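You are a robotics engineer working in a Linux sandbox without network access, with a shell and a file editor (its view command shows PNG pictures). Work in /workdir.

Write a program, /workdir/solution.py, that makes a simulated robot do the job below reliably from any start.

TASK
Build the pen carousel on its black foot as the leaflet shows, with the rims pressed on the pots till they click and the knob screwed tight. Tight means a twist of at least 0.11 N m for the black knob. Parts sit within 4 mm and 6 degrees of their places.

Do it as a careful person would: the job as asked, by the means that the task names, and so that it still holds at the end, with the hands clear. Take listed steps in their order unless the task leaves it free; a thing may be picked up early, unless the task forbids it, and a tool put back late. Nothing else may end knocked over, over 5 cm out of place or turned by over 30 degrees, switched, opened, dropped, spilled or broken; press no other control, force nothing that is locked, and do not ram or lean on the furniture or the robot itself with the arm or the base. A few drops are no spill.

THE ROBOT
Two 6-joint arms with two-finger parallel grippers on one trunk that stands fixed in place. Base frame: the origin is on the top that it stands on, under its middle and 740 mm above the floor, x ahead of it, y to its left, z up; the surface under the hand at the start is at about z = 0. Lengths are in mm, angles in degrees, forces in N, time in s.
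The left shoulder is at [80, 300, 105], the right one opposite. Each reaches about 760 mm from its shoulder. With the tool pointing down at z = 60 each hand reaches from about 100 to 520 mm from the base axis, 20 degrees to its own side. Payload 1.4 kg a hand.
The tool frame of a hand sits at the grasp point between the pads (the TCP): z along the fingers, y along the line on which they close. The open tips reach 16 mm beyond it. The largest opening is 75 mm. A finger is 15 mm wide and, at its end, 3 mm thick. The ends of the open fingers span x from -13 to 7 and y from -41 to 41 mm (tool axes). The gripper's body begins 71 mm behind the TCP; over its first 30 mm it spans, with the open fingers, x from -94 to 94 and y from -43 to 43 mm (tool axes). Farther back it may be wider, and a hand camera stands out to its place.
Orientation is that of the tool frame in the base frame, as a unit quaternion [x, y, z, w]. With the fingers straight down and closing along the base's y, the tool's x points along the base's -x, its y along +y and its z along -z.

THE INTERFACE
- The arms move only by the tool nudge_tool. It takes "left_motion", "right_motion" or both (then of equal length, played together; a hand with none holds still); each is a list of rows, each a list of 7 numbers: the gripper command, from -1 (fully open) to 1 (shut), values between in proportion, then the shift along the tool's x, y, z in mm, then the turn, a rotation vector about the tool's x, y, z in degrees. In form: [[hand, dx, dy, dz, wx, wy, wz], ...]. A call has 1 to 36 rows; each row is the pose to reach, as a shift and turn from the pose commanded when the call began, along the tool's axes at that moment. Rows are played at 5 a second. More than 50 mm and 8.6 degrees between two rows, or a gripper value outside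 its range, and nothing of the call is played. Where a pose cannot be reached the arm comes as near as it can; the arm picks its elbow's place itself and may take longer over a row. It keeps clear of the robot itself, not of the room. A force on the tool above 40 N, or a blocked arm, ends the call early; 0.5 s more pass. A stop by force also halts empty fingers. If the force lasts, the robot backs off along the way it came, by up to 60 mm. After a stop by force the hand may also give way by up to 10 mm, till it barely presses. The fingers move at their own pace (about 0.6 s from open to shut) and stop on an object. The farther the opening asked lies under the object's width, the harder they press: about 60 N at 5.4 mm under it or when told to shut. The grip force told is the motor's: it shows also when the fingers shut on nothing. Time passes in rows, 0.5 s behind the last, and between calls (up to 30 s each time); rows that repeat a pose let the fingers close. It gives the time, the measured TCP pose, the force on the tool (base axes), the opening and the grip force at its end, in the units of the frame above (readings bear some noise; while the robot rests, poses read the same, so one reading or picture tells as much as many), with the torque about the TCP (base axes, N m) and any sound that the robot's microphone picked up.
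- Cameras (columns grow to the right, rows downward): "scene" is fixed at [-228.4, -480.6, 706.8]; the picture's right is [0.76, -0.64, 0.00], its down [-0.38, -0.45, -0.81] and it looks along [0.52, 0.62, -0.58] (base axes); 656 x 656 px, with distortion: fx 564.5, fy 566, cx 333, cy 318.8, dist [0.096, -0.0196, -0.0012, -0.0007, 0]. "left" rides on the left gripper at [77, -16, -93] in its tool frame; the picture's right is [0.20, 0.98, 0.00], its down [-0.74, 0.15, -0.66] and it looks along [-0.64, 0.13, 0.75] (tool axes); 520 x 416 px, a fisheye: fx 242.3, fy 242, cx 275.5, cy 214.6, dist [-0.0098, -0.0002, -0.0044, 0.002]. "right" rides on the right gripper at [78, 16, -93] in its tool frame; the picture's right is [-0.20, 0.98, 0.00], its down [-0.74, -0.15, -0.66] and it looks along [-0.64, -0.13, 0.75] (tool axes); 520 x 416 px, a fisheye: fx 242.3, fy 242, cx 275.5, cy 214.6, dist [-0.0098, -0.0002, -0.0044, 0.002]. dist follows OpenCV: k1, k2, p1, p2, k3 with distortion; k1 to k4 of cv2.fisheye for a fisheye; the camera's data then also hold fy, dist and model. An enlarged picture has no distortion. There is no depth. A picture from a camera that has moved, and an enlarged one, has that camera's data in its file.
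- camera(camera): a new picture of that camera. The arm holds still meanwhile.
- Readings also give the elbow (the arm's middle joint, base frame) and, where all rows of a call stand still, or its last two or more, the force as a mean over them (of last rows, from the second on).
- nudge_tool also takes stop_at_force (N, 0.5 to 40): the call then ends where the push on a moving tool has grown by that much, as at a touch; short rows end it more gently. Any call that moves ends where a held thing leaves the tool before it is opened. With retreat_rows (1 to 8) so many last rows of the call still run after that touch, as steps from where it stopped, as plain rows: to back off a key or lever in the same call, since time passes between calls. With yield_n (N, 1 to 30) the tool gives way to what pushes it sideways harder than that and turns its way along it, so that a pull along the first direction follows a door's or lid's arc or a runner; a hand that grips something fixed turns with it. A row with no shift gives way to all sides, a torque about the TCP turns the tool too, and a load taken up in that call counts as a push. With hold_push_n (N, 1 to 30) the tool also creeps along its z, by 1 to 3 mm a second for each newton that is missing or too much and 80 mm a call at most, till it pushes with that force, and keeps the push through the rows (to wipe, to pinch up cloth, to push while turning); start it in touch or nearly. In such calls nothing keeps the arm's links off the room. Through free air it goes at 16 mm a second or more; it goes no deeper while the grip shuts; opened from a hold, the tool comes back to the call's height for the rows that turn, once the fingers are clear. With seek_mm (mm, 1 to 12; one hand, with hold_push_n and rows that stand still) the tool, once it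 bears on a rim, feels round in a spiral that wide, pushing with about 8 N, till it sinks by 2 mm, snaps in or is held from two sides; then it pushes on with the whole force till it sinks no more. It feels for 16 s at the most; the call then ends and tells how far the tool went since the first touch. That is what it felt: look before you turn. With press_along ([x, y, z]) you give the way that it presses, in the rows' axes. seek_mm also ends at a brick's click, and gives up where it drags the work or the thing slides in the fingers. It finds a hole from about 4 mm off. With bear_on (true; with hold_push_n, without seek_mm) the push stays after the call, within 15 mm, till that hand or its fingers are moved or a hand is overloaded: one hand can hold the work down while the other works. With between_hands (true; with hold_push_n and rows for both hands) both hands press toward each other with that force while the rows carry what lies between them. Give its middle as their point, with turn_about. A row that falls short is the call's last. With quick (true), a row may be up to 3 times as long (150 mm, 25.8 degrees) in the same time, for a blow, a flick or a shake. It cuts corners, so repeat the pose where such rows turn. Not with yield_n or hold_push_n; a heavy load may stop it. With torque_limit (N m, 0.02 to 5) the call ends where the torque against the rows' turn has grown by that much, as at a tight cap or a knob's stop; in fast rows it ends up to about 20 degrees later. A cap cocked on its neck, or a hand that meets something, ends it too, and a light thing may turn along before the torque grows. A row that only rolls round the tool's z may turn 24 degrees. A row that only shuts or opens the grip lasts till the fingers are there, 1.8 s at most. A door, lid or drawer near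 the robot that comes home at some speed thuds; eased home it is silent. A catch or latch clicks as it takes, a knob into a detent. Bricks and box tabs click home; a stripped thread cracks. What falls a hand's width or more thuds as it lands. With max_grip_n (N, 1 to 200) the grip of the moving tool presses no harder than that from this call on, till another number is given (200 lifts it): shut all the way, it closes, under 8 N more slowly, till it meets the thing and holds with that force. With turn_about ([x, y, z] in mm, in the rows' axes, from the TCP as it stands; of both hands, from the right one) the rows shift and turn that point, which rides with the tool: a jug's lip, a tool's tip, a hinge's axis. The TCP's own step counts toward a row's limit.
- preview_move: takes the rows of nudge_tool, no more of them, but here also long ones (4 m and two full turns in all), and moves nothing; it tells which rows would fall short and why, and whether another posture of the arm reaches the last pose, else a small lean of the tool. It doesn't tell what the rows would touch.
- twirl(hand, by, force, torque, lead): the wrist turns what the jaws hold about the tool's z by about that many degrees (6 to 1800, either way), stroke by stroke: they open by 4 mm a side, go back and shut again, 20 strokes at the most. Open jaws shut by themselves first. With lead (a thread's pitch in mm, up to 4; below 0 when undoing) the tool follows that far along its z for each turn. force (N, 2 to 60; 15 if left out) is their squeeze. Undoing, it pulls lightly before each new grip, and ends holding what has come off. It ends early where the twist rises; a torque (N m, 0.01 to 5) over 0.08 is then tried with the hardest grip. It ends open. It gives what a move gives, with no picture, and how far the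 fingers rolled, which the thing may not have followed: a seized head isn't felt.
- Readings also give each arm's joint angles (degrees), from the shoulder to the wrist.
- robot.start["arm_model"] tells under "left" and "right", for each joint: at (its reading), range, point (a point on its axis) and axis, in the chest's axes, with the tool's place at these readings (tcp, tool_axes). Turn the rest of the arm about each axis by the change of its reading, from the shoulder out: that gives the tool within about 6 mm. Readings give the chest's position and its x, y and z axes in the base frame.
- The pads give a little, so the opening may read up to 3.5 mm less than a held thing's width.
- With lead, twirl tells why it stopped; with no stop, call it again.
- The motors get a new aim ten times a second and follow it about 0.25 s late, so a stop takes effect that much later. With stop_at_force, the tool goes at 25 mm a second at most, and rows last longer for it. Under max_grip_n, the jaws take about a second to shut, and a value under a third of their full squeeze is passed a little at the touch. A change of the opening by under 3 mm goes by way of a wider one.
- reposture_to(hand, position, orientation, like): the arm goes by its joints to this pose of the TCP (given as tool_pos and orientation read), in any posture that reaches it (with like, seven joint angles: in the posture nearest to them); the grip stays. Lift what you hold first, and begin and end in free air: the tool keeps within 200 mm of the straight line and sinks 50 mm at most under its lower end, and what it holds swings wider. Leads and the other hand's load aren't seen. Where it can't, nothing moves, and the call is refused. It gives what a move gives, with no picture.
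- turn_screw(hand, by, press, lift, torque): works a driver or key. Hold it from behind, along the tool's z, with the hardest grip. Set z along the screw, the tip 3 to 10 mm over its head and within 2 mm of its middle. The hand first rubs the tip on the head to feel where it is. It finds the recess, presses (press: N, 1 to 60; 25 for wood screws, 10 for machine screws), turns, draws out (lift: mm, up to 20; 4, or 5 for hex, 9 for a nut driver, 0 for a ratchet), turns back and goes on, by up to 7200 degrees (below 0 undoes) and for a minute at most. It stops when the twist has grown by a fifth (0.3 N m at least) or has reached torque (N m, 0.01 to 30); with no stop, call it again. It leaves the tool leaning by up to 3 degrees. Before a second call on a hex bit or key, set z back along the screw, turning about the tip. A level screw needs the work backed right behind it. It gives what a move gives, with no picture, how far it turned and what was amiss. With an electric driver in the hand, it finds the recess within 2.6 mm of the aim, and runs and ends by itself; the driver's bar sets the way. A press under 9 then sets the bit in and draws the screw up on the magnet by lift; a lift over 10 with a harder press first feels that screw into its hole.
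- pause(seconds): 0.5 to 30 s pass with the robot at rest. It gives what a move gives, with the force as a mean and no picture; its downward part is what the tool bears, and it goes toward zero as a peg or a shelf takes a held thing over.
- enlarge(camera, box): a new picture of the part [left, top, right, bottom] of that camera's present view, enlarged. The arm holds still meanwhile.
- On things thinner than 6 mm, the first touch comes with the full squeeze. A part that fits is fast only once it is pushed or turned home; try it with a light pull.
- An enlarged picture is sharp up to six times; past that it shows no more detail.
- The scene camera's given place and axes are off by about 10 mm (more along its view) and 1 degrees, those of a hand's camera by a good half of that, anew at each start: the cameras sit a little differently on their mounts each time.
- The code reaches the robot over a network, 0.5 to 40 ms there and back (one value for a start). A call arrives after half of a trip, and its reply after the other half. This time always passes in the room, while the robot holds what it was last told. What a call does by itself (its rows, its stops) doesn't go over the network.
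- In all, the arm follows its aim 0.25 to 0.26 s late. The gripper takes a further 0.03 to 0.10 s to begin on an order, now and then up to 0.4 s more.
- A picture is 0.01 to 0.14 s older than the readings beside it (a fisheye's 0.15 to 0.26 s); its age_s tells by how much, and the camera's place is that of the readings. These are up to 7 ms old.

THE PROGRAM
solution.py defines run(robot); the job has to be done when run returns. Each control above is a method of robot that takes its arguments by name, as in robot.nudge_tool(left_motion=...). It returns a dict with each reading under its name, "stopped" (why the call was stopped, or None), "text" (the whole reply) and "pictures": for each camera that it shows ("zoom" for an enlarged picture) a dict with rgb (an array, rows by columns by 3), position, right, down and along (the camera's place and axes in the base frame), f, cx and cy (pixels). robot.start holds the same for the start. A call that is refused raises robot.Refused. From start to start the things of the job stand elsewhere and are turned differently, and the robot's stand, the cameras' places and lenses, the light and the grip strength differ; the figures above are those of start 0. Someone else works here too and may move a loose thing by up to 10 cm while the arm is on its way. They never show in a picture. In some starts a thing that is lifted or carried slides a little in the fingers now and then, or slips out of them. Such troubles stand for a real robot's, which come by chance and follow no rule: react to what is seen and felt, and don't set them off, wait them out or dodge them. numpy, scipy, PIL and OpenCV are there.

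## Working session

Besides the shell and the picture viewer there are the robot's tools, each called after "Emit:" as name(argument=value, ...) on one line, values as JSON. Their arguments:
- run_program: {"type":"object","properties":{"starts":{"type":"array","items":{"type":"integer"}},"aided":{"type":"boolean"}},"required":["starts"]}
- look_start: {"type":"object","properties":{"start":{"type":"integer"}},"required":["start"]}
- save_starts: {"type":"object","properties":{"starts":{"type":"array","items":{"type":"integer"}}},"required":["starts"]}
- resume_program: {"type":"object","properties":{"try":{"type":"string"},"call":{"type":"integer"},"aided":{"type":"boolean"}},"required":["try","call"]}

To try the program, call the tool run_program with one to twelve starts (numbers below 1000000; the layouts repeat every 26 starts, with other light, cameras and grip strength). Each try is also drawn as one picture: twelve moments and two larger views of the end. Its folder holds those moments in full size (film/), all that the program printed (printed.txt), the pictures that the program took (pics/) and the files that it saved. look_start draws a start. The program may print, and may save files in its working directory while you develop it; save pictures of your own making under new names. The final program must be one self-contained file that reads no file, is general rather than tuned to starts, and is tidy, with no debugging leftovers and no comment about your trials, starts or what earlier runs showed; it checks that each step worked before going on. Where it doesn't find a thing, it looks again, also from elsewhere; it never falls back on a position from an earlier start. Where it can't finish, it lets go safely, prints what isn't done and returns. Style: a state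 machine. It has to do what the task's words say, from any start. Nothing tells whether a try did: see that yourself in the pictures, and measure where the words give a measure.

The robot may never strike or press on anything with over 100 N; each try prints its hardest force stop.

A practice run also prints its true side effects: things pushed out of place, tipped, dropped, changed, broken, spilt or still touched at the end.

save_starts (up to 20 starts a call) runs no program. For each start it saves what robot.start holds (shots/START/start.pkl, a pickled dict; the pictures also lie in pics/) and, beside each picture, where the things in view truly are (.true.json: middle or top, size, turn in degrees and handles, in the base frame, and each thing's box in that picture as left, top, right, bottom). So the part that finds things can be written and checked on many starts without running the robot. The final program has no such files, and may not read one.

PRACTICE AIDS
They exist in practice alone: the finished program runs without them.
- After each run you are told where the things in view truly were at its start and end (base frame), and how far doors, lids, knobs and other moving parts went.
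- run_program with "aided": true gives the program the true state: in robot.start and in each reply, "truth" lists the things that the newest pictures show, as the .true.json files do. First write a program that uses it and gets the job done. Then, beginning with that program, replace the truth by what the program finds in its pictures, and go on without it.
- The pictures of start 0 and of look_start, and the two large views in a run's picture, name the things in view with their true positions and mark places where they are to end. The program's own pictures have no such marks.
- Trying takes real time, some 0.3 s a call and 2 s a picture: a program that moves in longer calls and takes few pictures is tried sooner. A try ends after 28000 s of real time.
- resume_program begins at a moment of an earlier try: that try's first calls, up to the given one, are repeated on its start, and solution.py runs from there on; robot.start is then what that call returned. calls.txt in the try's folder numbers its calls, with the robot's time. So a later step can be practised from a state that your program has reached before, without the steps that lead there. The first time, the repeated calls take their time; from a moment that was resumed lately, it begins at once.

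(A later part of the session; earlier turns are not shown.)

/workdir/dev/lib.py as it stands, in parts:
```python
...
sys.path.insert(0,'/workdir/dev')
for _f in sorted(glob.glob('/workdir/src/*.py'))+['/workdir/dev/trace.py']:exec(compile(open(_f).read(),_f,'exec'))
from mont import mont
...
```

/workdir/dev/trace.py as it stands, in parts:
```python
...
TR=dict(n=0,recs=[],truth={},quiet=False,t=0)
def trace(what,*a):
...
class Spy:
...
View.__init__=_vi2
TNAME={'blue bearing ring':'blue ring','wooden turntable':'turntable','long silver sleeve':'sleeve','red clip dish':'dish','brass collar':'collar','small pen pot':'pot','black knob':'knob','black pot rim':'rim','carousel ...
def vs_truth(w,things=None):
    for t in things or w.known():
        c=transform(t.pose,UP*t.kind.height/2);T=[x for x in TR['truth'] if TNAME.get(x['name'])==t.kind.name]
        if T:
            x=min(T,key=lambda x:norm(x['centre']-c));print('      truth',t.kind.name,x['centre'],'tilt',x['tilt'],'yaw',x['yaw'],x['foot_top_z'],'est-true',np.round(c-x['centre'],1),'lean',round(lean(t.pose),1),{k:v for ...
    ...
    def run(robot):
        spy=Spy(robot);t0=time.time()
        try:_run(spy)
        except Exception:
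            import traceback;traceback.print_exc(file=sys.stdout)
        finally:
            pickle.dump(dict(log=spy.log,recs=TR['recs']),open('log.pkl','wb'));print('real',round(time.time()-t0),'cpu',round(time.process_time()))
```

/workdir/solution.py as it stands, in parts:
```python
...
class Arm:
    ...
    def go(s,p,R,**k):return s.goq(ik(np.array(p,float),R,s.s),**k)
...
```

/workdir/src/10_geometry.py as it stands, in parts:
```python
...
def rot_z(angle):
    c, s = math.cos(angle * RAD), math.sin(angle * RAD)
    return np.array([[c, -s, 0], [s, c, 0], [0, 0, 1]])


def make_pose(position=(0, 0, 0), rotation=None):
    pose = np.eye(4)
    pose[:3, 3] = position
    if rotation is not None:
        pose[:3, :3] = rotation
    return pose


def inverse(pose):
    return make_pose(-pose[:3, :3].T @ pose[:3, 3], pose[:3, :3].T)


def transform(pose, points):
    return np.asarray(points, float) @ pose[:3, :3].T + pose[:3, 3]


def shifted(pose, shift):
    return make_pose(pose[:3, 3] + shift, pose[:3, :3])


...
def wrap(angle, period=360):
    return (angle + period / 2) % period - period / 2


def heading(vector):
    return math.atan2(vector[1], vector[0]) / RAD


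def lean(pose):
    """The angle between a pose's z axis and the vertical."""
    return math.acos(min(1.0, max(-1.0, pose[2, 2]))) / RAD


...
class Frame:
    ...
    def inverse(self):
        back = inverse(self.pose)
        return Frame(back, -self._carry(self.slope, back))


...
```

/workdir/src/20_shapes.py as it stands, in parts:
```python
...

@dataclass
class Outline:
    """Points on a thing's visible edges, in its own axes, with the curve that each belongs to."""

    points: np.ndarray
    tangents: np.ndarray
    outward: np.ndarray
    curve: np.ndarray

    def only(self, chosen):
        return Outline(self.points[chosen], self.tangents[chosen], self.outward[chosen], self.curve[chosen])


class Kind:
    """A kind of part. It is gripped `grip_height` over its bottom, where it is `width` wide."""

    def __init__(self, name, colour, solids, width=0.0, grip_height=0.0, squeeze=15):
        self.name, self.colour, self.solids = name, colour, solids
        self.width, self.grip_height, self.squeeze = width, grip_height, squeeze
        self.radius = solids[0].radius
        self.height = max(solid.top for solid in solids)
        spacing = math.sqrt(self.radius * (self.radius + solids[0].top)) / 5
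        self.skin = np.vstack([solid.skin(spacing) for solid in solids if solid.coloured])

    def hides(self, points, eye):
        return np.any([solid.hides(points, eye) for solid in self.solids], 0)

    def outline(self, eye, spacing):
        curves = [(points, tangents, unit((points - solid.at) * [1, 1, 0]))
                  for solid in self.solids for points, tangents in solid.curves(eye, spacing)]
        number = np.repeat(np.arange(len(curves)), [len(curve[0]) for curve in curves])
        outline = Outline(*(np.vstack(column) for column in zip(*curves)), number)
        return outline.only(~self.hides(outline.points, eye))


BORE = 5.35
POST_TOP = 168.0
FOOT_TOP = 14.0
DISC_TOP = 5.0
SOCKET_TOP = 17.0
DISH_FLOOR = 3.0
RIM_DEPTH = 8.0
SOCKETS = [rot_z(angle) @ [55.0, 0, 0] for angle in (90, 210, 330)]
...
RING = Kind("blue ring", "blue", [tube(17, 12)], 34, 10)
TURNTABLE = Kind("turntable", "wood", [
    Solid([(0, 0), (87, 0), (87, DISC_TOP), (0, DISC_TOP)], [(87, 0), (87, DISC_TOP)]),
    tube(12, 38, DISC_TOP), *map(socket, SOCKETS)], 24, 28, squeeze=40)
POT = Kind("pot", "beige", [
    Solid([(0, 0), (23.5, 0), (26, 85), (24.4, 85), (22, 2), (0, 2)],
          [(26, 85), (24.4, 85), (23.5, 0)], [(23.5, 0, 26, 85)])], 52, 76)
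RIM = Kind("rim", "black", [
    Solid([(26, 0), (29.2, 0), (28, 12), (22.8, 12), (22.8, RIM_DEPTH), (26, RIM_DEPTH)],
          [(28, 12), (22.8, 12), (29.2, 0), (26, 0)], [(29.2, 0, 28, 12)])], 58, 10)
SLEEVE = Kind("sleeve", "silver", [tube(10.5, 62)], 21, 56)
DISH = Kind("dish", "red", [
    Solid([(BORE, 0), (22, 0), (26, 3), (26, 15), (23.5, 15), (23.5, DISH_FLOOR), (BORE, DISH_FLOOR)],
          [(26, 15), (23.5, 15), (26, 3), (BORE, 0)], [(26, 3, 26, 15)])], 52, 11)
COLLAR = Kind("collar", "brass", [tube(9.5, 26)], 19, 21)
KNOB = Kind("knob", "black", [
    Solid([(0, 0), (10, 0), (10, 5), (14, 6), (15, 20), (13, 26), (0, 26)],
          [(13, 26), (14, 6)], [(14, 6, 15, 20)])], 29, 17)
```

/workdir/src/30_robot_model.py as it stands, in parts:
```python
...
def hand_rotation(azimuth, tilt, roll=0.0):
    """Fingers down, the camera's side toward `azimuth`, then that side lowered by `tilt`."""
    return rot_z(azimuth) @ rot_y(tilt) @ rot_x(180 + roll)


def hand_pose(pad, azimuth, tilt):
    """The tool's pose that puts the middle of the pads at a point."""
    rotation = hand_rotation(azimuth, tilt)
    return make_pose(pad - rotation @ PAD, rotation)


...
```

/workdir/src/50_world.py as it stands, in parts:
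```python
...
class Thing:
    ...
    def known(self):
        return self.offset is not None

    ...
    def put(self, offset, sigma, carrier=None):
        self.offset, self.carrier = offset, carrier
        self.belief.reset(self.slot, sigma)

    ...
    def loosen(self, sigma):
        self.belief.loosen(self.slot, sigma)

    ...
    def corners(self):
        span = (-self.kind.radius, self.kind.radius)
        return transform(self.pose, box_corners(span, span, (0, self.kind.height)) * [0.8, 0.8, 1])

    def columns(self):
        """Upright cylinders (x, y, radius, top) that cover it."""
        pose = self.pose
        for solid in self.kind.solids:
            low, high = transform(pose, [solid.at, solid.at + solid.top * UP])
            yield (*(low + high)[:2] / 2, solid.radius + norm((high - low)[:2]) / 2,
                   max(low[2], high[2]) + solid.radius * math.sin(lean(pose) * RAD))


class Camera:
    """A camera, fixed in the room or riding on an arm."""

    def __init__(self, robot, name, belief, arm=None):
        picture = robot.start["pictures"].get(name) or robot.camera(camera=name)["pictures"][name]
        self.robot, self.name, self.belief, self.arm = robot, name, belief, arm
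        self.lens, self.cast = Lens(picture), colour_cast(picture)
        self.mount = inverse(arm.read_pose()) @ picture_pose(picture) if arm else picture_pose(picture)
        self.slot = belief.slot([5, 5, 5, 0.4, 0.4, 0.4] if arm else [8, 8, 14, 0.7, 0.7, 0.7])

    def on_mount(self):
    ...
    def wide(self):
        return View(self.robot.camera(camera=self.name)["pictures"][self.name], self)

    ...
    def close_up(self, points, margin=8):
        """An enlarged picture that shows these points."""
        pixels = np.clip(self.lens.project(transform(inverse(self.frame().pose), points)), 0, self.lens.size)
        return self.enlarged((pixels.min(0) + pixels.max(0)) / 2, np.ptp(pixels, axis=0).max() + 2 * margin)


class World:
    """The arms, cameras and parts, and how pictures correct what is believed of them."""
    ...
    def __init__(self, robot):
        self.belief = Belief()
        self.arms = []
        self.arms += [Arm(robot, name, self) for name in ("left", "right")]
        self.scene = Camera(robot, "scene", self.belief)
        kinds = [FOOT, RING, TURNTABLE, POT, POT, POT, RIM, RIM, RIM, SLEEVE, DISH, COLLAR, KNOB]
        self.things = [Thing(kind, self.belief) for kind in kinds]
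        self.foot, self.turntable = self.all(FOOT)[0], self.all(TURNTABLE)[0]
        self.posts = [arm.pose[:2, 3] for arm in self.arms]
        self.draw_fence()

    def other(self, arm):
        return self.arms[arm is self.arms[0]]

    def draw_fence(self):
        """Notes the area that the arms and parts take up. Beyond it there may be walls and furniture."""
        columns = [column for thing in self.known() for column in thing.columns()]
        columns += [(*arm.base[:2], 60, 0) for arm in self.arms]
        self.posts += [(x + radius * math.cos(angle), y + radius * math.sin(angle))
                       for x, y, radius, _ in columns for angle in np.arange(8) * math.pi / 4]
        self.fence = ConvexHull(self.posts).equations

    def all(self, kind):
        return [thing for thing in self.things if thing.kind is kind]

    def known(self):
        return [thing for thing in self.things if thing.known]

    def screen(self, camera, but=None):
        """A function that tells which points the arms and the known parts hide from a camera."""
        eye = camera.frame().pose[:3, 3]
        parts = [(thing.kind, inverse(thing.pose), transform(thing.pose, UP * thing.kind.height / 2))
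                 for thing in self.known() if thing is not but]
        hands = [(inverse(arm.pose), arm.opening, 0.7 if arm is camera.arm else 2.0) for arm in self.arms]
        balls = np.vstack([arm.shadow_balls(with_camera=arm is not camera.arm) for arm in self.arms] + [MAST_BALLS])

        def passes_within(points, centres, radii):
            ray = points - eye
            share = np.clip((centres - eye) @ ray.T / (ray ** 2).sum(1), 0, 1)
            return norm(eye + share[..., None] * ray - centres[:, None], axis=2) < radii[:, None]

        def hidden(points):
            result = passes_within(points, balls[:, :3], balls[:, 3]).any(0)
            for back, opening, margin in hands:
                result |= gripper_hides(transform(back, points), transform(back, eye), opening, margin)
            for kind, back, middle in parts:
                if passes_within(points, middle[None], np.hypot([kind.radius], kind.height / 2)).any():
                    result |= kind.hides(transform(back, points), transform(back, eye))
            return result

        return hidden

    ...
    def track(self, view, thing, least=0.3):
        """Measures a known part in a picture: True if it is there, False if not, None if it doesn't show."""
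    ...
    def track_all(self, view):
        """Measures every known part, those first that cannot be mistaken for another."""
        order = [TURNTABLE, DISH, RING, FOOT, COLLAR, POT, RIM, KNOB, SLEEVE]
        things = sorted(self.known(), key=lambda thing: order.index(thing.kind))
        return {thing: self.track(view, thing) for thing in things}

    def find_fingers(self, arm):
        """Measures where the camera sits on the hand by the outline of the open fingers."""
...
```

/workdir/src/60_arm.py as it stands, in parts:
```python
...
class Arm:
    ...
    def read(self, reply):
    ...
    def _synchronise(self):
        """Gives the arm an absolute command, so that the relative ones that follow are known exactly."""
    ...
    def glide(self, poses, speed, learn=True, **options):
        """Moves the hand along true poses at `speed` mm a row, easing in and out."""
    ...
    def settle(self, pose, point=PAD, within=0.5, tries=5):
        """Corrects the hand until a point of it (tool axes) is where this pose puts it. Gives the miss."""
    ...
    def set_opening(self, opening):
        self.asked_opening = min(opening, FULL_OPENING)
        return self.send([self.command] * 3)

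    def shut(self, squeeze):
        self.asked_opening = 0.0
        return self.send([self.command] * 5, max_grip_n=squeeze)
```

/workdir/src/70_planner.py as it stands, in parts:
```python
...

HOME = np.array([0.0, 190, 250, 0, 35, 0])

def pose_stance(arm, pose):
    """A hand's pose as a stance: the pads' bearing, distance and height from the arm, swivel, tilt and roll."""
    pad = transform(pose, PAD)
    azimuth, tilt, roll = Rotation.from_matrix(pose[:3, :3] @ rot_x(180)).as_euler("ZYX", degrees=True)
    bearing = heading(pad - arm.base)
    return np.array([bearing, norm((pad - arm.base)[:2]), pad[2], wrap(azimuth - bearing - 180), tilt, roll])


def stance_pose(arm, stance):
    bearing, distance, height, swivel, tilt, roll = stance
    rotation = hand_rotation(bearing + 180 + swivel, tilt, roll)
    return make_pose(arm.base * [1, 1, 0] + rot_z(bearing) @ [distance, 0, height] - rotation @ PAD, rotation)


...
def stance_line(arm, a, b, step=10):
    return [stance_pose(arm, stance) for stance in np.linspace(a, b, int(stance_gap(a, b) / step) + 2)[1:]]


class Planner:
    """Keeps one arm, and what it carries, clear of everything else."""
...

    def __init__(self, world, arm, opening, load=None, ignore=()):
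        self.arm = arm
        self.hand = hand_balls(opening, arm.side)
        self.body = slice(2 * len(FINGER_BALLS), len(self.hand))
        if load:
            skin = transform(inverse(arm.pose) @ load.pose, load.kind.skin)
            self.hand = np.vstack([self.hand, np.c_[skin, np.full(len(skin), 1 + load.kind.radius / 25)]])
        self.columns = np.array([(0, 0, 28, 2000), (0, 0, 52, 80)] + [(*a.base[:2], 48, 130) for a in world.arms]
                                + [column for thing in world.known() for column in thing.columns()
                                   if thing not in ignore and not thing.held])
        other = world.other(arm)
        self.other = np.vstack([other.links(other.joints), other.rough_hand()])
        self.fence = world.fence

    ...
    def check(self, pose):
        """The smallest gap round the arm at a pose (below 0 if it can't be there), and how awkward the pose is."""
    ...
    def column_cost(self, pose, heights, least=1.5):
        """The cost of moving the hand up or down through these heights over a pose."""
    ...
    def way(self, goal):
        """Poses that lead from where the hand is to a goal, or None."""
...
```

```bash
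cd /workdir && python3 - <<'E'
p='/workdir/src/50_world.py';s=open(p).read()
a=s.index('\n    def columns(self):');b=s.index('\n\nclass Camera:')
s=s[:a]+s[b:]
s=s.replace("columns = [column for thing in self.known() for column in thing.columns()]","columns = [column for thing in self.known() for column in thing.kind.columns(thing.pose)]")
s=s.replace('''    def screen(self''','''    def layout(self):
        """The pose of each part that is known and not in a hand."""
        return {thing: thing.pose for thing in self.known() if not thing.held}

    def screen(self''')
open(p,'w').write(s)
p='/workdir/src/20_shapes.py';s=open(p).read()
s=s.replace('''    def outline(self, eye, spacing):''','''    def columns(self, pose):
        """Upright cylinders (x, y, radius, top) that cover it at a pose."""
        for solid in self.solids:
            low, high = transform(pose, [solid.at, solid.at + solid.top * UP])
            yield (*(low + high)[:2] / 2, solid.radius + norm((high - low)[:2]) / 2,
                   max(low[2], high[2]) + solid.radius * math.sin(lean(pose) * RAD))

    def outline(self, eye, spacing):''')
open(p,'w').write(s)
p='/workdir/src/70_planner.py';s=open(p).read()
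s=s.replace("HOME = np.array([0.0, 190, 250, 0, 35, 0])","HOME = np.array([0.0, 175, 245, 0, 35, 0])")
s=s.replace("def __init__(self, world, arm, opening, load=None, ignore=()):","def __init__(self, world, arm, opening, layout, ignore=(), load=None):")
s=s.replace('''[column for thing in world.known() for column in thing.columns()
                                   if thing not in ignore and not thing.held])''','''[column for thing, pose in layout.items() if thing not in ignore
                                   for column in thing.kind.columns(pose)])''')
s=s.rstrip('\n')+'''


@dataclass
class Step:
    """Where a part goes: `seat` in its support's axes (None: the table). It engages from `depth` above that."""

    kind: Kind
    support: Thing | None
    seat: np.ndarray
    depth: float
    thing: Thing | None = None
    done: bool = False

    def target(self, layout):
        return transform(layout[self.support], self.seat) if self.support else self.seat


@dataclass
class Grasp:
    """How a part is moved: the hand's tilt, its azimuth at both ends, and how far over its seat it is let go."""

    cost: float
    thing: Thing = None
    arm: Arm = None
    tilt: float = 0.0
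    pick_azimuth: float = 0.0
    place_azimuth: float = 0.0
    slide: float = 0.0
    pick_cost: float = math.inf


class GraspPlanner:
    """Chooses the arm and the hand's angles for moving a part, with the parts laid out as given."""

    TILTS = (30, 25, 35, 20, 40, 10, 45, 0, 50, 53)
    SWIVELS = sorted(range(-120, 121, 15), key=abs)

    def __init__(self, world, layout):
        self.world, self.layout = world, layout

    def _azimuths(self, arm, position):
        bearing = 15 * round(heading(position - arm.base) / 15)
        return [(bearing + 180 + swivel, (swivel / 90) ** 2) for swivel in self.SWIVELS]

    def picks(self, thing, arm, tilt, limit, ignore=()):
        """Yields (cost, azimuth) for the ways to pick a part up that cost less than `limit`."""
        kind, position = thing.kind, self.layout[thing][:3, 3]
        planner = Planner(self.world, arm, kind.opening, self.layout, (thing, *ignore))
        for azimuth, cost in self._azimuths(arm, position):
            if cost < limit:
                cost += planner.column_cost(hand_pose(position + kind.grip_height * UP, azimuth, tilt), (0, 32, 16))
                if cost < limit:
                    yield cost, azimuth

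    def places(self, thing, step, arm, tilt, limit):
        """Yields (cost, azimuth, slide). The first parts slide the last way down, as the post meets the palm."""
        kind, position = thing.kind, step.target(self.layout)
        ignore = (thing, *(self.world.all(DISH) if kind is COLLAR and step.support else ()),
                  *([step.support] if kind is RIM else ()))
        planner = Planner(self.world, arm, kind.opening, self.layout, ignore)
        for azimuth, cost in self._azimuths(arm, position):
            if cost >= limit:
                return
            pose, top, slide = hand_pose(position + kind.grip_height * UP, azimuth, tilt), step.depth + HOVER, 0
            if kind in (RING, TURNTABLE) and step.support:
                slide = next((height for height in range(0, 100, 4) if planner.check(shifted(pose, height * UP))[0] > 4), 100)
            cost += slide / 40 + planner.column_cost(pose, np.linspace(top + 6, slide + 12 * (slide > 0), 4))
            if cost < limit:
                yield cost, azimuth, slide

    def best(self, thing, step, enough=0.0):
        """The cheapest way to bring a part to a step's seat; the search ends early at one that is cheap enough."""
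        best = Grasp(math.inf)
        for tilt, arm in itertools.product(self.TILTS, self.world.arms):
            base = ((tilt - 28) / 25) ** 2 + norm(step.target(self.layout) - arm.base) / 1500
            picks = sorted(self.picks(thing, arm, tilt, best.cost - base))
            places = list(self.places(thing, step, arm, tilt, best.cost - base - picks[0][0])) if picks else []
            for (pick, start), (place, end, slide) in itertools.product(picks, places):
                cost = base + pick + place + (thing.kind is TURNTABLE) * abs(wrap(end - start, 120)) / 5
                if cost < best.cost:
                    best = Grasp(cost, thing, arm, tilt, start, end, slide, pick)
            if best.pick_cost < enough:
                break
        return best


'''
s=s.replace("HOME = np","HOVER = 14.0\nHOME = np",1)
open(p,'w').write(s)
p='/workdir/src/20_shapes.py';s=open(p).read()
s=s.replace("        self.radius = solids[0].radius\n","        self.radius, self.opening = solids[0].radius, width + 16\n")
open(p,'w').write(s)
E
cat > dev/build.py <<'E'
"""build.py [extra dev scripts...] -> solution.py ; with no args builds the clean final file"""
import glob,sys,re
src=''.join(open(f).read() for f in sorted(glob.glob('/workdir/src/*.py')))
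if len(sys.argv)>1:
    out=src+''.join('\n'+open(f).read() for f in sys.argv[1:] if f!='-')+'\n'+open('/workdir/dev/trace.py').read()
else:
    out=''.join(l for l in src.splitlines(True) if not l.lstrip().startswith('trace(') and '#DEV' not in l).rstrip('\n')+'\n'
compile(out,'solution.py','exec')
open('/workdir/solution.py','w').write(out);print(len(out.splitlines()),'lines')
E
python3 - <<'E'
p='/workdir/dev/trace.py';s=open(p).read()
s=s.replace("""        spy=Spy(robot);t0=time.time()
""","""        spy=Spy(robot);t0=time.time();real=sys.stdout;sys.stdout=open('trace.txt','w',buffering=1)
""")
s=s.replace("""print('real',round(time.time()-t0),'cpu',round(time.process_time()))""","""print('real',round(time.time()-t0),'cpu',round(time.process_time()),'calls',TR['n'],'t',TR['t'])
            sys.stdout.close();sys.stdout=real;print(''.join(open('trace.txt').readlines()[-3:])[-400:])""")
open(p,'w').write(s)
E
cat > dev/x1.py <<'E'
class X:
    def __init__(s,robot):
        s.robot=robot;s.w=w=World(robot)
        for arm in w.arms:
            arm._synchronise()
            st=pose_stance(arm,arm.pose);up=st.copy();up[1]-=30;up[2]=max(st[2],160);up[4]=10
            hi=np.r_[st[0],up[1],HOME[2:]]
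            arm.glide(stance_line(arm,st,up)+stance_line(arm,up,hi)+stance_line(arm,hi,HOME),40)
        w.scene.wide();T=list(TR['truth'])
        for arm in w.arms:
            w.find_fingers(arm)
        if not any(t['name']=='carousel foot' for t in T):T.append(dict(name='carousel foot',centre=[300,120,84],yaw=-90))
        for t in T:
            n=TNAME.get(t['name'])
            if n:
                th=[x for x in w.things if x.kind.name==n and not x.known][0]
                th.put(make_pose([*t['centre'][:2],0],rot_z(t['yaw'] if n=='turntable' else 0)),[1,1,.2,.15,.15,1 if n=='turntable' else 0])
        w.draw_fence()
        w.track_all(w.scene.close_up(np.vstack([t.corners() for t in w.known()])))
        for arm in w.arms:
            b=heading(w.foot.position-arm.base)
            for d,r,z,t in((0,175,245,35),(-15,200,215,22),(35,175,245,35)):
                s.travel(arm,stance_pose(arm,[b+arm.side*d,r,z,0,t,0]));w.track_all(arm.camera.wide())
            arm.home=arm.pose
    def travel(s,arm,goal,load=None,ignore=()):
        if not arm.in_step:arm._synchronise()
        legs=Planner(s.w,arm,arm.opening,s.w.layout(),ignore,load).way(goal)
        trace('travel',arm.name,pose_stance(arm,goal),legs and [len(l) for l in legs])
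        for leg in legs:arm.glide(leg,35)
    def hand_for(s,arm,thing,position,azimuth):
        held=inverse(arm.pose)@thing.pose;a=held[:3,2]
        R=hand_rotation(azimuth,math.asin(-a[0])/RAD,math.atan2(-a[1],-a[2])/RAD)
        return make_pose(position-R@held[:3,3],R),held[:3,3]
    def line(s,arm,goal,speed,**k):
        return arm.glide(stance_line(arm,pose_stance(arm,arm.pose),pose_stance(arm,goal),5),speed,**k)
    def pick(s,g):
        w=s.w;arm=g.arm;th=g.thing;k=th.kind
        def at(h):return hand_pose(th.position+(k.grip_height+h)*UP,g.pick_azimuth,g.tilt)
        arm.asked_opening=min(75,k.opening)
        s.travel(arm,at(32))
        w.track_all(arm.camera.wide())
        if not w.track(arm.camera.close_up(th.corners(),15),th):
            w.scene.wide();x=min([x for x in TR['truth'] if TNAME.get(x['name'])==k.name],key=lambda x:norm(x['centre']-th.position));trace('MOVED',x)
            th.put(make_pose([*x['centre'][:2],0],rot_z(x['yaw'] if k is TURNTABLE else 0)),[2,2,.2,.15,.15,1]);return False
        arm.settle(at(32),within=1.5)
        s.line(arm,at(4),10);w.track(arm.camera.close_up(th.corners(),15),th);arm.settle(at(0),within=.8)
        w.track(arm.camera.close_up(th.corners(),15),th);vs_truth(w,[th]);trace('pad-thing',transform(inverse(th.pose)@arm.pose,PAD))
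        r=arm.shut(k.squeeze);trace('shut',arm.opening,r[arm.name+'_grasp_force'])
        off=inverse(arm.pose)@th.pose;off[1,3]-=transform(off,k.grip_height*UP)[1]
        th.put(off,[1,1,1,2,2,2 if k is TURNTABLE else 0],arm)
        s.line(arm,shifted(arm.pose,32*UP),12)
        w.track(arm.camera.close_up(th.corners(),15),th);vs_truth(w,[th]);trace('lifted',arm.opening)
        return True
    def look(s,arm,th,step):
        w=s.w
        w.track_all(arm.camera.wide())
        pts=np.vstack([th.corners(),step.support.corners()])
        for cam in(w.scene,w.other(arm).camera):
            v=cam.close_up(pts);w.track(v,step.support);w.track(v,th)
        vs_truth(w,[th,step.support])
    def place(s,g,step):
        w=s.w;arm=g.arm;th=g.thing;k=th.kind
        def at(h):return s.hand_for(arm,th,step.target(w.layout())+h*UP,g.place_azimuth)
        s.travel(arm,at(step.depth+HOVER)[0],th)
        th.loosen([.5,.5,.5,1,1,1 if k is TURNTABLE else 0])
        s.look(arm,th,step);arm.settle(*at(step.depth+6))
        s.look(arm,th,step);arm.settle(*at(step.depth+4))
        h=step.depth+4
        while h>g.slide:
            h=max(g.slide,h-(22 if h>step.depth else 40));p,pt=at(h)
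            s.line(arm,p,5,learn=False);trace('down',h,'miss',transform(arm.pose,pt)-transform(p,pt),'F',arm.force,'strain',arm.command-arm.joints)
            w.scene.close_up(np.vstack([th.corners(),step.support.corners()]));vs_truth(w,[th,step.support])
        return at
    def release(s,g,step):
        w=s.w;arm=g.arm;th=g.thing;k=th.kind
        yaw=heading((inverse(step.support.pose)@th.pose)[:3,0])
        arm.set_opening(k.width+12)
        th.put(make_pose(step.seat,rot_z(yaw)),[.4,.4,1.5,.5,.5,4 if k is TURNTABLE else 0],step.support)
        s.line(arm,shifted(arm.pose,(step.depth+HOVER-g.slide)*UP),15)
        w.track_all(arm.camera.wide());w.track_all(w.scene.close_up(np.vstack([th.corners(),w.foot.corners()])));vs_truth(w,[th,w.foot,w.turntable])
    def steps(s):
        w=s.w;f=w.foot
        def post(k,z):return Step(k,f,z*UP,POST_TOP-z,w.all(k)[0])
        return [post(RING,14),post(TURNTABLE,26)]+[Step(POT,w.turntable,so+DISC_TOP*UP,12,p) for so,p in zip(SOCKETS,w.all(POT))]+[Step(RIM,p,(85-RIM_DEPTH)*UP,RIM_DEPTH,r) for p,r in zip(w.all(POT),w.all(RIM))]+[post(SLEEVE,64),post(DISH,126),post(COLLAR,129),post(KNOB,155)]
    def fetch(s,step):
        w=s.w
        for i in range(3):
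            g=GraspPlanner(w,w.layout()).best(step.thing,step);trace('PLAN',step.kind.name,g.arm.name,g.tilt,g.pick_azimuth,g.place_azimuth,g.slide,g.cost)
            o=w.other(g.arm)
            if norm(o.pose-o.home)>10:s.travel(o,o.home)
            if s.pick(g):return g
E
cat > dev/x2.py <<'E'
def run(robot):
    x=X(robot)
    for step in x.steps()[:3]:
        g=x.fetch(step);x.place(g,step);x.release(g,step)
E
python3 dev/build.py dev/x1.py dev/x2.py
```

```text
1536 lines
```

Emit:
run_program(starts=[0], aided=true)

```text
start 0: the program ran to its end; ended at 163 s after 152 calls; force stops 0; side effects: none; picture: runs/007_start0/film.png
truly, at the start (base frame, mm): blue bearing ring middle [442.0, 318.0, 6.0], turned -170.0 degrees; wooden turntable middle [310.0, 420.0, 19.0], turned -90.0 degrees; long silver sleeve middle [439.0, 423.0, 31.0], turned -17.0 degrees; red clip dish middle [123.0, 133.0, 8.0], turned 106.0 degrees; brass collar middle [462.0, 267.0, 13.0], turned -63.0 degrees; small pen pot middle [235.0, -54.0, 43.0], turned -7.0 degrees; small pen pot middle [314.0, 85.0, 43.0], turned -82.0 degrees; small pen pot middle [416.0, 164.0, 43.0], turned -150.0 degrees; black knob middle [184.0, 291.0, 13.0], turned -152.0 degrees; black pot rim middle [143.0, 21.0, 6.0], turned -146.0 degrees; black pot rim middle [351.0, -3.0, 6.0], turned 98.0 degrees; black pot rim middle [455.0, 6.0, 6.0], turned 81.0 degrees; yellow foam core middle [365.0, -190.0, 7.0], turned -90.0 degrees; carousel foot middle [300.0, 220.0, 84.0], turned -90.0 degrees; white sole plate middle [445.0, -190.0, 9.0], turned -90.0 degrees; eraser shell middle [285.0, -190.0, 10.0], turned -90.0 degrees
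truly, at the end (base frame, mm): wooden turntable middle [300.0, 220.0, 47.0], turned -94.0 degrees; long silver sleeve middle [439.0, 423.0, 31.0], turned -17.0 degrees; red clip dish middle [123.0, 133.0, 8.0], turned 106.0 degrees; brass collar middle [462.0, 267.0, 13.0], turned -63.0 degrees; small pen pot middle [235.0, -54.0, 43.0], turned -7.0 degrees; small pen pot middle [355.0, 216.0, 76.0], turned -52.0 degrees; small pen pot middle [416.0, 164.0, 43.0], turned -150.0 degrees; black knob middle [184.0, 291.0, 13.0], turned -152.0 degrees; black pot rim middle [143.0, 21.0, 6.0], turned -146.0 degrees; black pot rim middle [351.0, -3.0, 6.0], turned 98.0 degrees; black pot rim middle [455.0, 6.0, 6.0], turned 81.0 degrees; carousel foot middle [300.0, 220.0, 84.0], turned -90.0 degrees; round magnet middle [210.0, -230.0, 6.0], turned 90.0 degrees; round magnet middle [210.0, -175.0, 6.0], turned 90.0 degrees; eraser shell middle [285.0, -190.0, 10.0], turned -90.0 degrees; leaflet middle [605.0, 188.0, 133.0], turned -90.0 degrees
      truth foot [300.0, 220.0, 84.0] tilt 0 yaw -90.0 [0.0, 168.0] est-true [0.7 0.8 0.2] lean 0.2 
      truth turntable [300.0, 220.0, 47.0] tilt 0 yaw -94.0 [28.0, 66.0] est-true [-0.6  0.2  0.8] lean 0.0 
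real 154 cpu 14 calls 152 t 162.3
```

```bash
cd /workdir && wc -l src/*.py solution.py; grep -v '^      \[' runs/007_start0/trace.txt | cut -c1-190; grep -c MISS runs/007_start0/trace.txt;  grep -c '^      \[' runs/007_start0/trace.txt
```

```text
   159 src/10_geometry.py
   163 src/20_shapes.py
   144 src/30_robot_model.py
   230 src/40_vision.py
   259 src/50_world.py
   221 src/60_arm.py
   208 src/70_planner.py
  1536 solution.py
  2920 total
   fingers left (0.96, array([ -2.1 ,  -2.89, -13.7 ,  -0.29,  -0.14,   0.11]))
   fingers right (0.99, array([ 6.82,  1.59, -3.59,  0.27,  0.27,  0.12]))
  #8 t=7 travel left [-18.27 175.   245.     0.    35.    -0.  ] [6]
  #10 t=9 travel left [-33.27 200.   215.    -0.    22.    -0.  ] [9]
  #12 t=12 travel left [ 16.73 175.   245.     0.    35.    -0.  ] [20]
  #14 t=15 travel right [ 65.2 175.  245.    0.   35.    0. ] [20]
  #16 t=18 travel right [ 80.2 200.  215.    0.   22.    0. ] [8]
  #18 t=20 travel right [ 30.2 175.  245.    0.   35.   -0. ] [19]
  #20 t=23 PLAN blue ring left 35 165 165 72 2.135189513462731
  #20 t=23 travel left [  2.81 382.44  42.02 -17.81  35.    -0.  ] [33]
     settle 1 [-0.64  0.39  0.45] [0.08 0.17 0.06]
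     settle 5 [1.88 0.61 0.22] [ 0.45 -0.46 -0.35]
      truth blue ring [442.0, 318.0, 6.0] tilt 0 yaw -170.0 [0.0, 12.0] est-true [ 0.2  1.2 -0.3] lean 0.1 
  #32 t=36 pad-thing [-1.86 -0.6   9.79]
  #33 t=38 shut 32.9 15.9
      truth blue ring [442.0, 322.0, 33.0] tilt 1 yaw -171.0 [27.0, 39.0] est-true [ 0.7  0.9 -0.7] lean 0.8 
  #35 t=40 lifted 32.9
  #35 t=40 travel left [-18.05 259.74 191.98   3.05  36.55  -1.11] [26, 9]
      truth blue ring [311.0, 215.0, 191.0] tilt 2 yaw -170.0 [184.0, 198.0] est-true [ 0.6 -0.4 -0. ] lean 2.7 
      truth foot [300.0, 220.0, 84.0] tilt 0 yaw -90.0 [0.0, 168.0] est-true [ 0.9  1.2 -0.1] lean 0.2 
     settle 5 [ 1.61 -0.27  0.01] [-0.02 -0.07  0.15]
      truth blue ring [299.0, 221.0, 179.0] tilt 1 yaw -170.0 [173.0, 186.0] est-true [0.6 0.1 0.4] lean 0.5 
      truth foot [300.0, 220.0, 84.0] tilt 0 yaw -90.0 [0.0, 168.0] est-true [ 0.8  1.  -0.1] lean 0.2 
     settle 5 [-1.29  0.95 -2.07] [ 0.09  0.42 -0.23]
  #54 t=60 down 136.0 miss [ 0.49 -0.92 -2.2 ] F [ 0.8 -0.9  1.3] strain [-0.49 -0.98  1.2  -1.24 -0.82 -0.87]
      truth blue ring [300.0, 220.0, 153.0] tilt 1 yaw -170.0 [147.0, 160.0] est-true [ 1.2 -0.1  0.7] lean 0.6 
      truth foot [300.0, 220.0, 84.0] tilt 0 yaw -90.0 [0.0, 168.0] est-true [ 0.8  1.  -0.1] lean 0.2 
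  #56 t=62 down 96.0 miss [-0.19 -0.64 -1.71] F [ 0.9 -0.9  0.7] strain [-0.24 -0.79  1.14 -1.24 -0.46 -0.47]
      truth blue ring [300.0, 220.0, 114.0] tilt 1 yaw -170.0 [108.0, 120.0] est-true [0.5 0.1 0.2] lean 0.5 
      truth foot [300.0, 220.0, 84.0] tilt 0 yaw -90.0 [0.0, 168.0] est-true [ 0.8  1.  -0.1] lean 0.2 
  #58 t=64 down 72 miss [ 0.05 -1.05  0.1 ] F [ 0.1 -1.1  0.6] strain [-0.29 -0.44  1.17 -1.18 -0.56  0.68]
      truth blue ring [300.0, 220.0, 92.0] tilt 1 yaw -170.0 [85.0, 98.0] est-true [ 0.7 -0.2  0. ] lean 0.1 
      truth foot [300.0, 220.0, 84.0] tilt 0 yaw -90.0 [0.0, 168.0] est-true [ 0.8  1.  -0.1] lean 0.2 
      truth blue ring [300.0, 220.0, 22.0] tilt 0 yaw -170.0 [16.0, 28.0] est-true [ 0.5  0.6 -0.5] lean 0.4 
      truth foot [300.0, 220.0, 84.0] tilt 0 yaw -90.0 [0.0, 168.0] est-true [0.9 0.9 0. ] lean 0.3 
      truth turntable [310.0, 420.0, 19.0] tilt 0 yaw -90.0 [0.0, 38.0] est-true [0.2 0.4 0.1] lean 0.3 
  #63 t=68 PLAN turntable left 35 195 195 40 1.5788829518606398
  #63 t=68 travel left [ 25.71 277.65  60.1  -10.71  35.     0.  ] [6, 28]
     settle 3 [-0.32 -0.84 -1.43] [ 0.02  0.18 -0.23]
     settle 3 [-0.15 -0.05 -0.03] [ 0.1   0.07 -0.32]
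      truth turntable [310.0, 420.0, 19.0] tilt 0 yaw -90.0 [0.0, 38.0] est-true [ 0.4  0.7 -0. ] lean 0.3 
  #76 t=83 pad-thing [-0.71 -0.18 27.84]
  #77 t=85 shut 22.1 36.3
      truth turntable [303.0, 418.0, 45.0] tilt 2 yaw -94.0 [23.0, 67.0] est-true [ 0.7  0.7 -0.2] lean 1.5 
  #79 t=87 lifted 22.1
  #79 t=87 travel left [-18.2  253.83 210.5   33.2   35.     0.47] [9, 16, 16, 4]
      truth turntable [300.0, 219.0, 197.0] tilt 1 yaw -95.0 [177.0, 218.0] est-true [0.7 1.  1.2] lean 1.1 
      truth foot [300.0, 220.0, 84.0] tilt 0 yaw -90.0 [0.0, 168.0] est-true [0.8 0.9 0.1] lean 0.2 
     settle 5 [ 1.79 -0.18 -0.9 ] [-0.41 -0.02  0.11]
      truth turntable [298.0, 221.0, 192.0] tilt 1 yaw -95.0 [172.0, 212.0] est-true [ 0.7 -0.1  2.6] lean 0.4 
      truth foot [300.0, 220.0, 84.0] tilt 0 yaw -90.0 [0.0, 168.0] est-true [0.8 0.9 0.1] lean 0.2 
     settle 5 [ 0.11  0.63 -0.95] [0.41 0.1  0.13]
  #100 t=110 down 124.0 miss [-0.28 -0.45  1.01] F [0.2 0.4 1.2] strain [ 0.56 -1.16  0.9  -1.81  1.51  0.85]
      truth turntable [300.0, 220.0, 168.0] tilt 0 yaw -95.0 [149.0, 188.0] est-true [0.3 0.4 2.1] lean 0.2 
      truth foot [300.0, 220.0, 84.0] tilt 0 yaw -90.0 [0.0, 168.0] est-true [0.8 0.9 0.1] lean 0.2 
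  #102 t=112 down 84.0 miss [-0.53 -0.42  0.91] F [1.2 0.4 0.8] strain [ 0.28 -1.1   0.85 -1.88  1.14  0.34]
      truth turntable [300.0, 220.0, 128.0] tilt 0 yaw -95.0 [108.0, 147.0] est-true [0.1 0.4 2. ] lean 0.2 
      truth foot [300.0, 220.0, 84.0] tilt 0 yaw -90.0 [0.0, 168.0] est-true [0.8 0.9 0.1] lean 0.2 
  #104 t=116 down 44.0 miss [-0.47  0.28  0.59] F [-1.5 -0.7  0. ] strain [-0.31  0.18  0.86 -1.94  1.16  0.45]
      truth turntable [300.0, 220.0, 87.0] tilt 0 yaw -95.0 [68.0, 106.0] est-true [0.2 1.1 2.6] lean 0.1 
      truth foot [300.0, 220.0, 84.0] tilt 0 yaw -90.0 [0.0, 168.0] est-true [0.8 0.9 0.1] lean 0.2 
  #106 t=117 down 40 miss [-0.43 -0.35  1.12] F [ 0.7  0.2 -0.1] strain [ 0.54  0.27  0.85 -1.93  1.44  0.76]
      truth turntable [300.0, 220.0, 83.0] tilt 0 yaw -95.0 [64.0, 103.0] est-true [0.2 0.5 3.2] lean 0.2 
      truth foot [300.0, 220.0, 84.0] tilt 0 yaw -90.0 [0.0, 168.0] est-true [0.8 0.9 0.1] lean 0.2 
      truth turntable [300.0, 220.0, 47.0] tilt 0 yaw -95.0 [28.0, 66.0] est-true [-0.2  0.4  0.6] lean 0.1 
      truth foot [300.0, 220.0, 84.0] tilt 0 yaw -90.0 [0.0, 168.0] est-true [0.8 0.9 0.1] lean 0.2 
      truth turntable [300.0, 220.0, 47.0] tilt 0 yaw -95.0 [28.0, 66.0] est-true [-0.2  0.4  0.6] lean 0.1 
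  #111 t=121 PLAN pot left 20 135 165 0 0.3939292289446444
  #111 t=121 travel left [-40.25 332.5  108.03  -4.75  20.    -0.  ] [18, 9]
     settle 2 [ 0.89 -0.71  1.26] [-0.14 -0.36  0.37]
     settle 5 [-0.19 -0.09 -0.06] [ 0.14 -0.06  0.17]
      truth pot [314.0, 85.0, 43.0] tilt 0 yaw -82.0 [0.0, 85.0] est-true [-0.1  0.3 -0.5] lean 0.2 
  #125 t=136 pad-thing [ 0.5  -0.84 76.84]
  #126 t=139 shut 50.5 16.3
      truth pot [312.0, 87.0, 74.0] tilt 0 yaw -82.0 [32.0, 117.0] est-true [ 1.7 -0.3 -0. ] lean 0.5 
  #128 t=141 lifted 50.5
  #128 t=141 travel left [-16.06 306.31 136.16   1.06  20.19  -0.74] [7, 16]
      truth pot [351.0, 212.0, 102.0] tilt 0 yaw -52.0 [60.0, 145.0] est-true [0.4 0.8 0.9] lean 0.3 
      truth turntable [300.0, 220.0, 47.0] tilt 0 yaw -95.0 [28.0, 66.0] est-true [-0.6  0.1  0.9] lean 0.0 
     settle 5 [ 0.52 -1.28  1.1 ] [-0.17 -0.09 -0.15]
      truth pot [353.0, 216.0, 93.0] tilt 0 yaw -51.0 [51.0, 136.0] est-true [0.8 0.7 0.9] lean 0.2 
      truth turntable [300.0, 220.0, 47.0] tilt 0 yaw -95.0 [28.0, 66.0] est-true [-0.6  0.1  0.8] lean 0.0 
     settle 5 [ 0.82  0.11 -0.08] [ 0.18 -0.12 -0.08]
  #147 t=159 down 0 miss [1.08 1.54 0.78] F [-0.4 -0.6  4.3] strain [-0.33  0.92  1.25 -1.29  0.81 -0.34]
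      truth pot [355.0, 216.0, 76.0] tilt 0 yaw -52.0 [33.0, 119.0] est-true [0.2 0.4 1.1] lean 0.1 
      truth turntable [300.0, 220.0, 47.0] tilt 2 yaw -94.0 [26.0, 69.0] est-true [-0.6  0.1  0.8] lean 0.0 
      truth pot [355.0, 216.0, 76.0] tilt 0 yaw -52.0 [34.0, 119.0] est-true [0.1 0.2 0.6] lean 0.6 
      truth foot [300.0, 220.0, 84.0] tilt 0 yaw -90.0 [0.0, 168.0] est-true [0.7 0.8 0.2] lean 0.2 
      truth turntable [300.0, 220.0, 47.0] tilt 0 yaw -94.0 [28.0, 66.0] est-true [-0.6  0.2  0.8] lean 0.0 
real 154 cpu 14 calls 152 t 162.3
21
193
```

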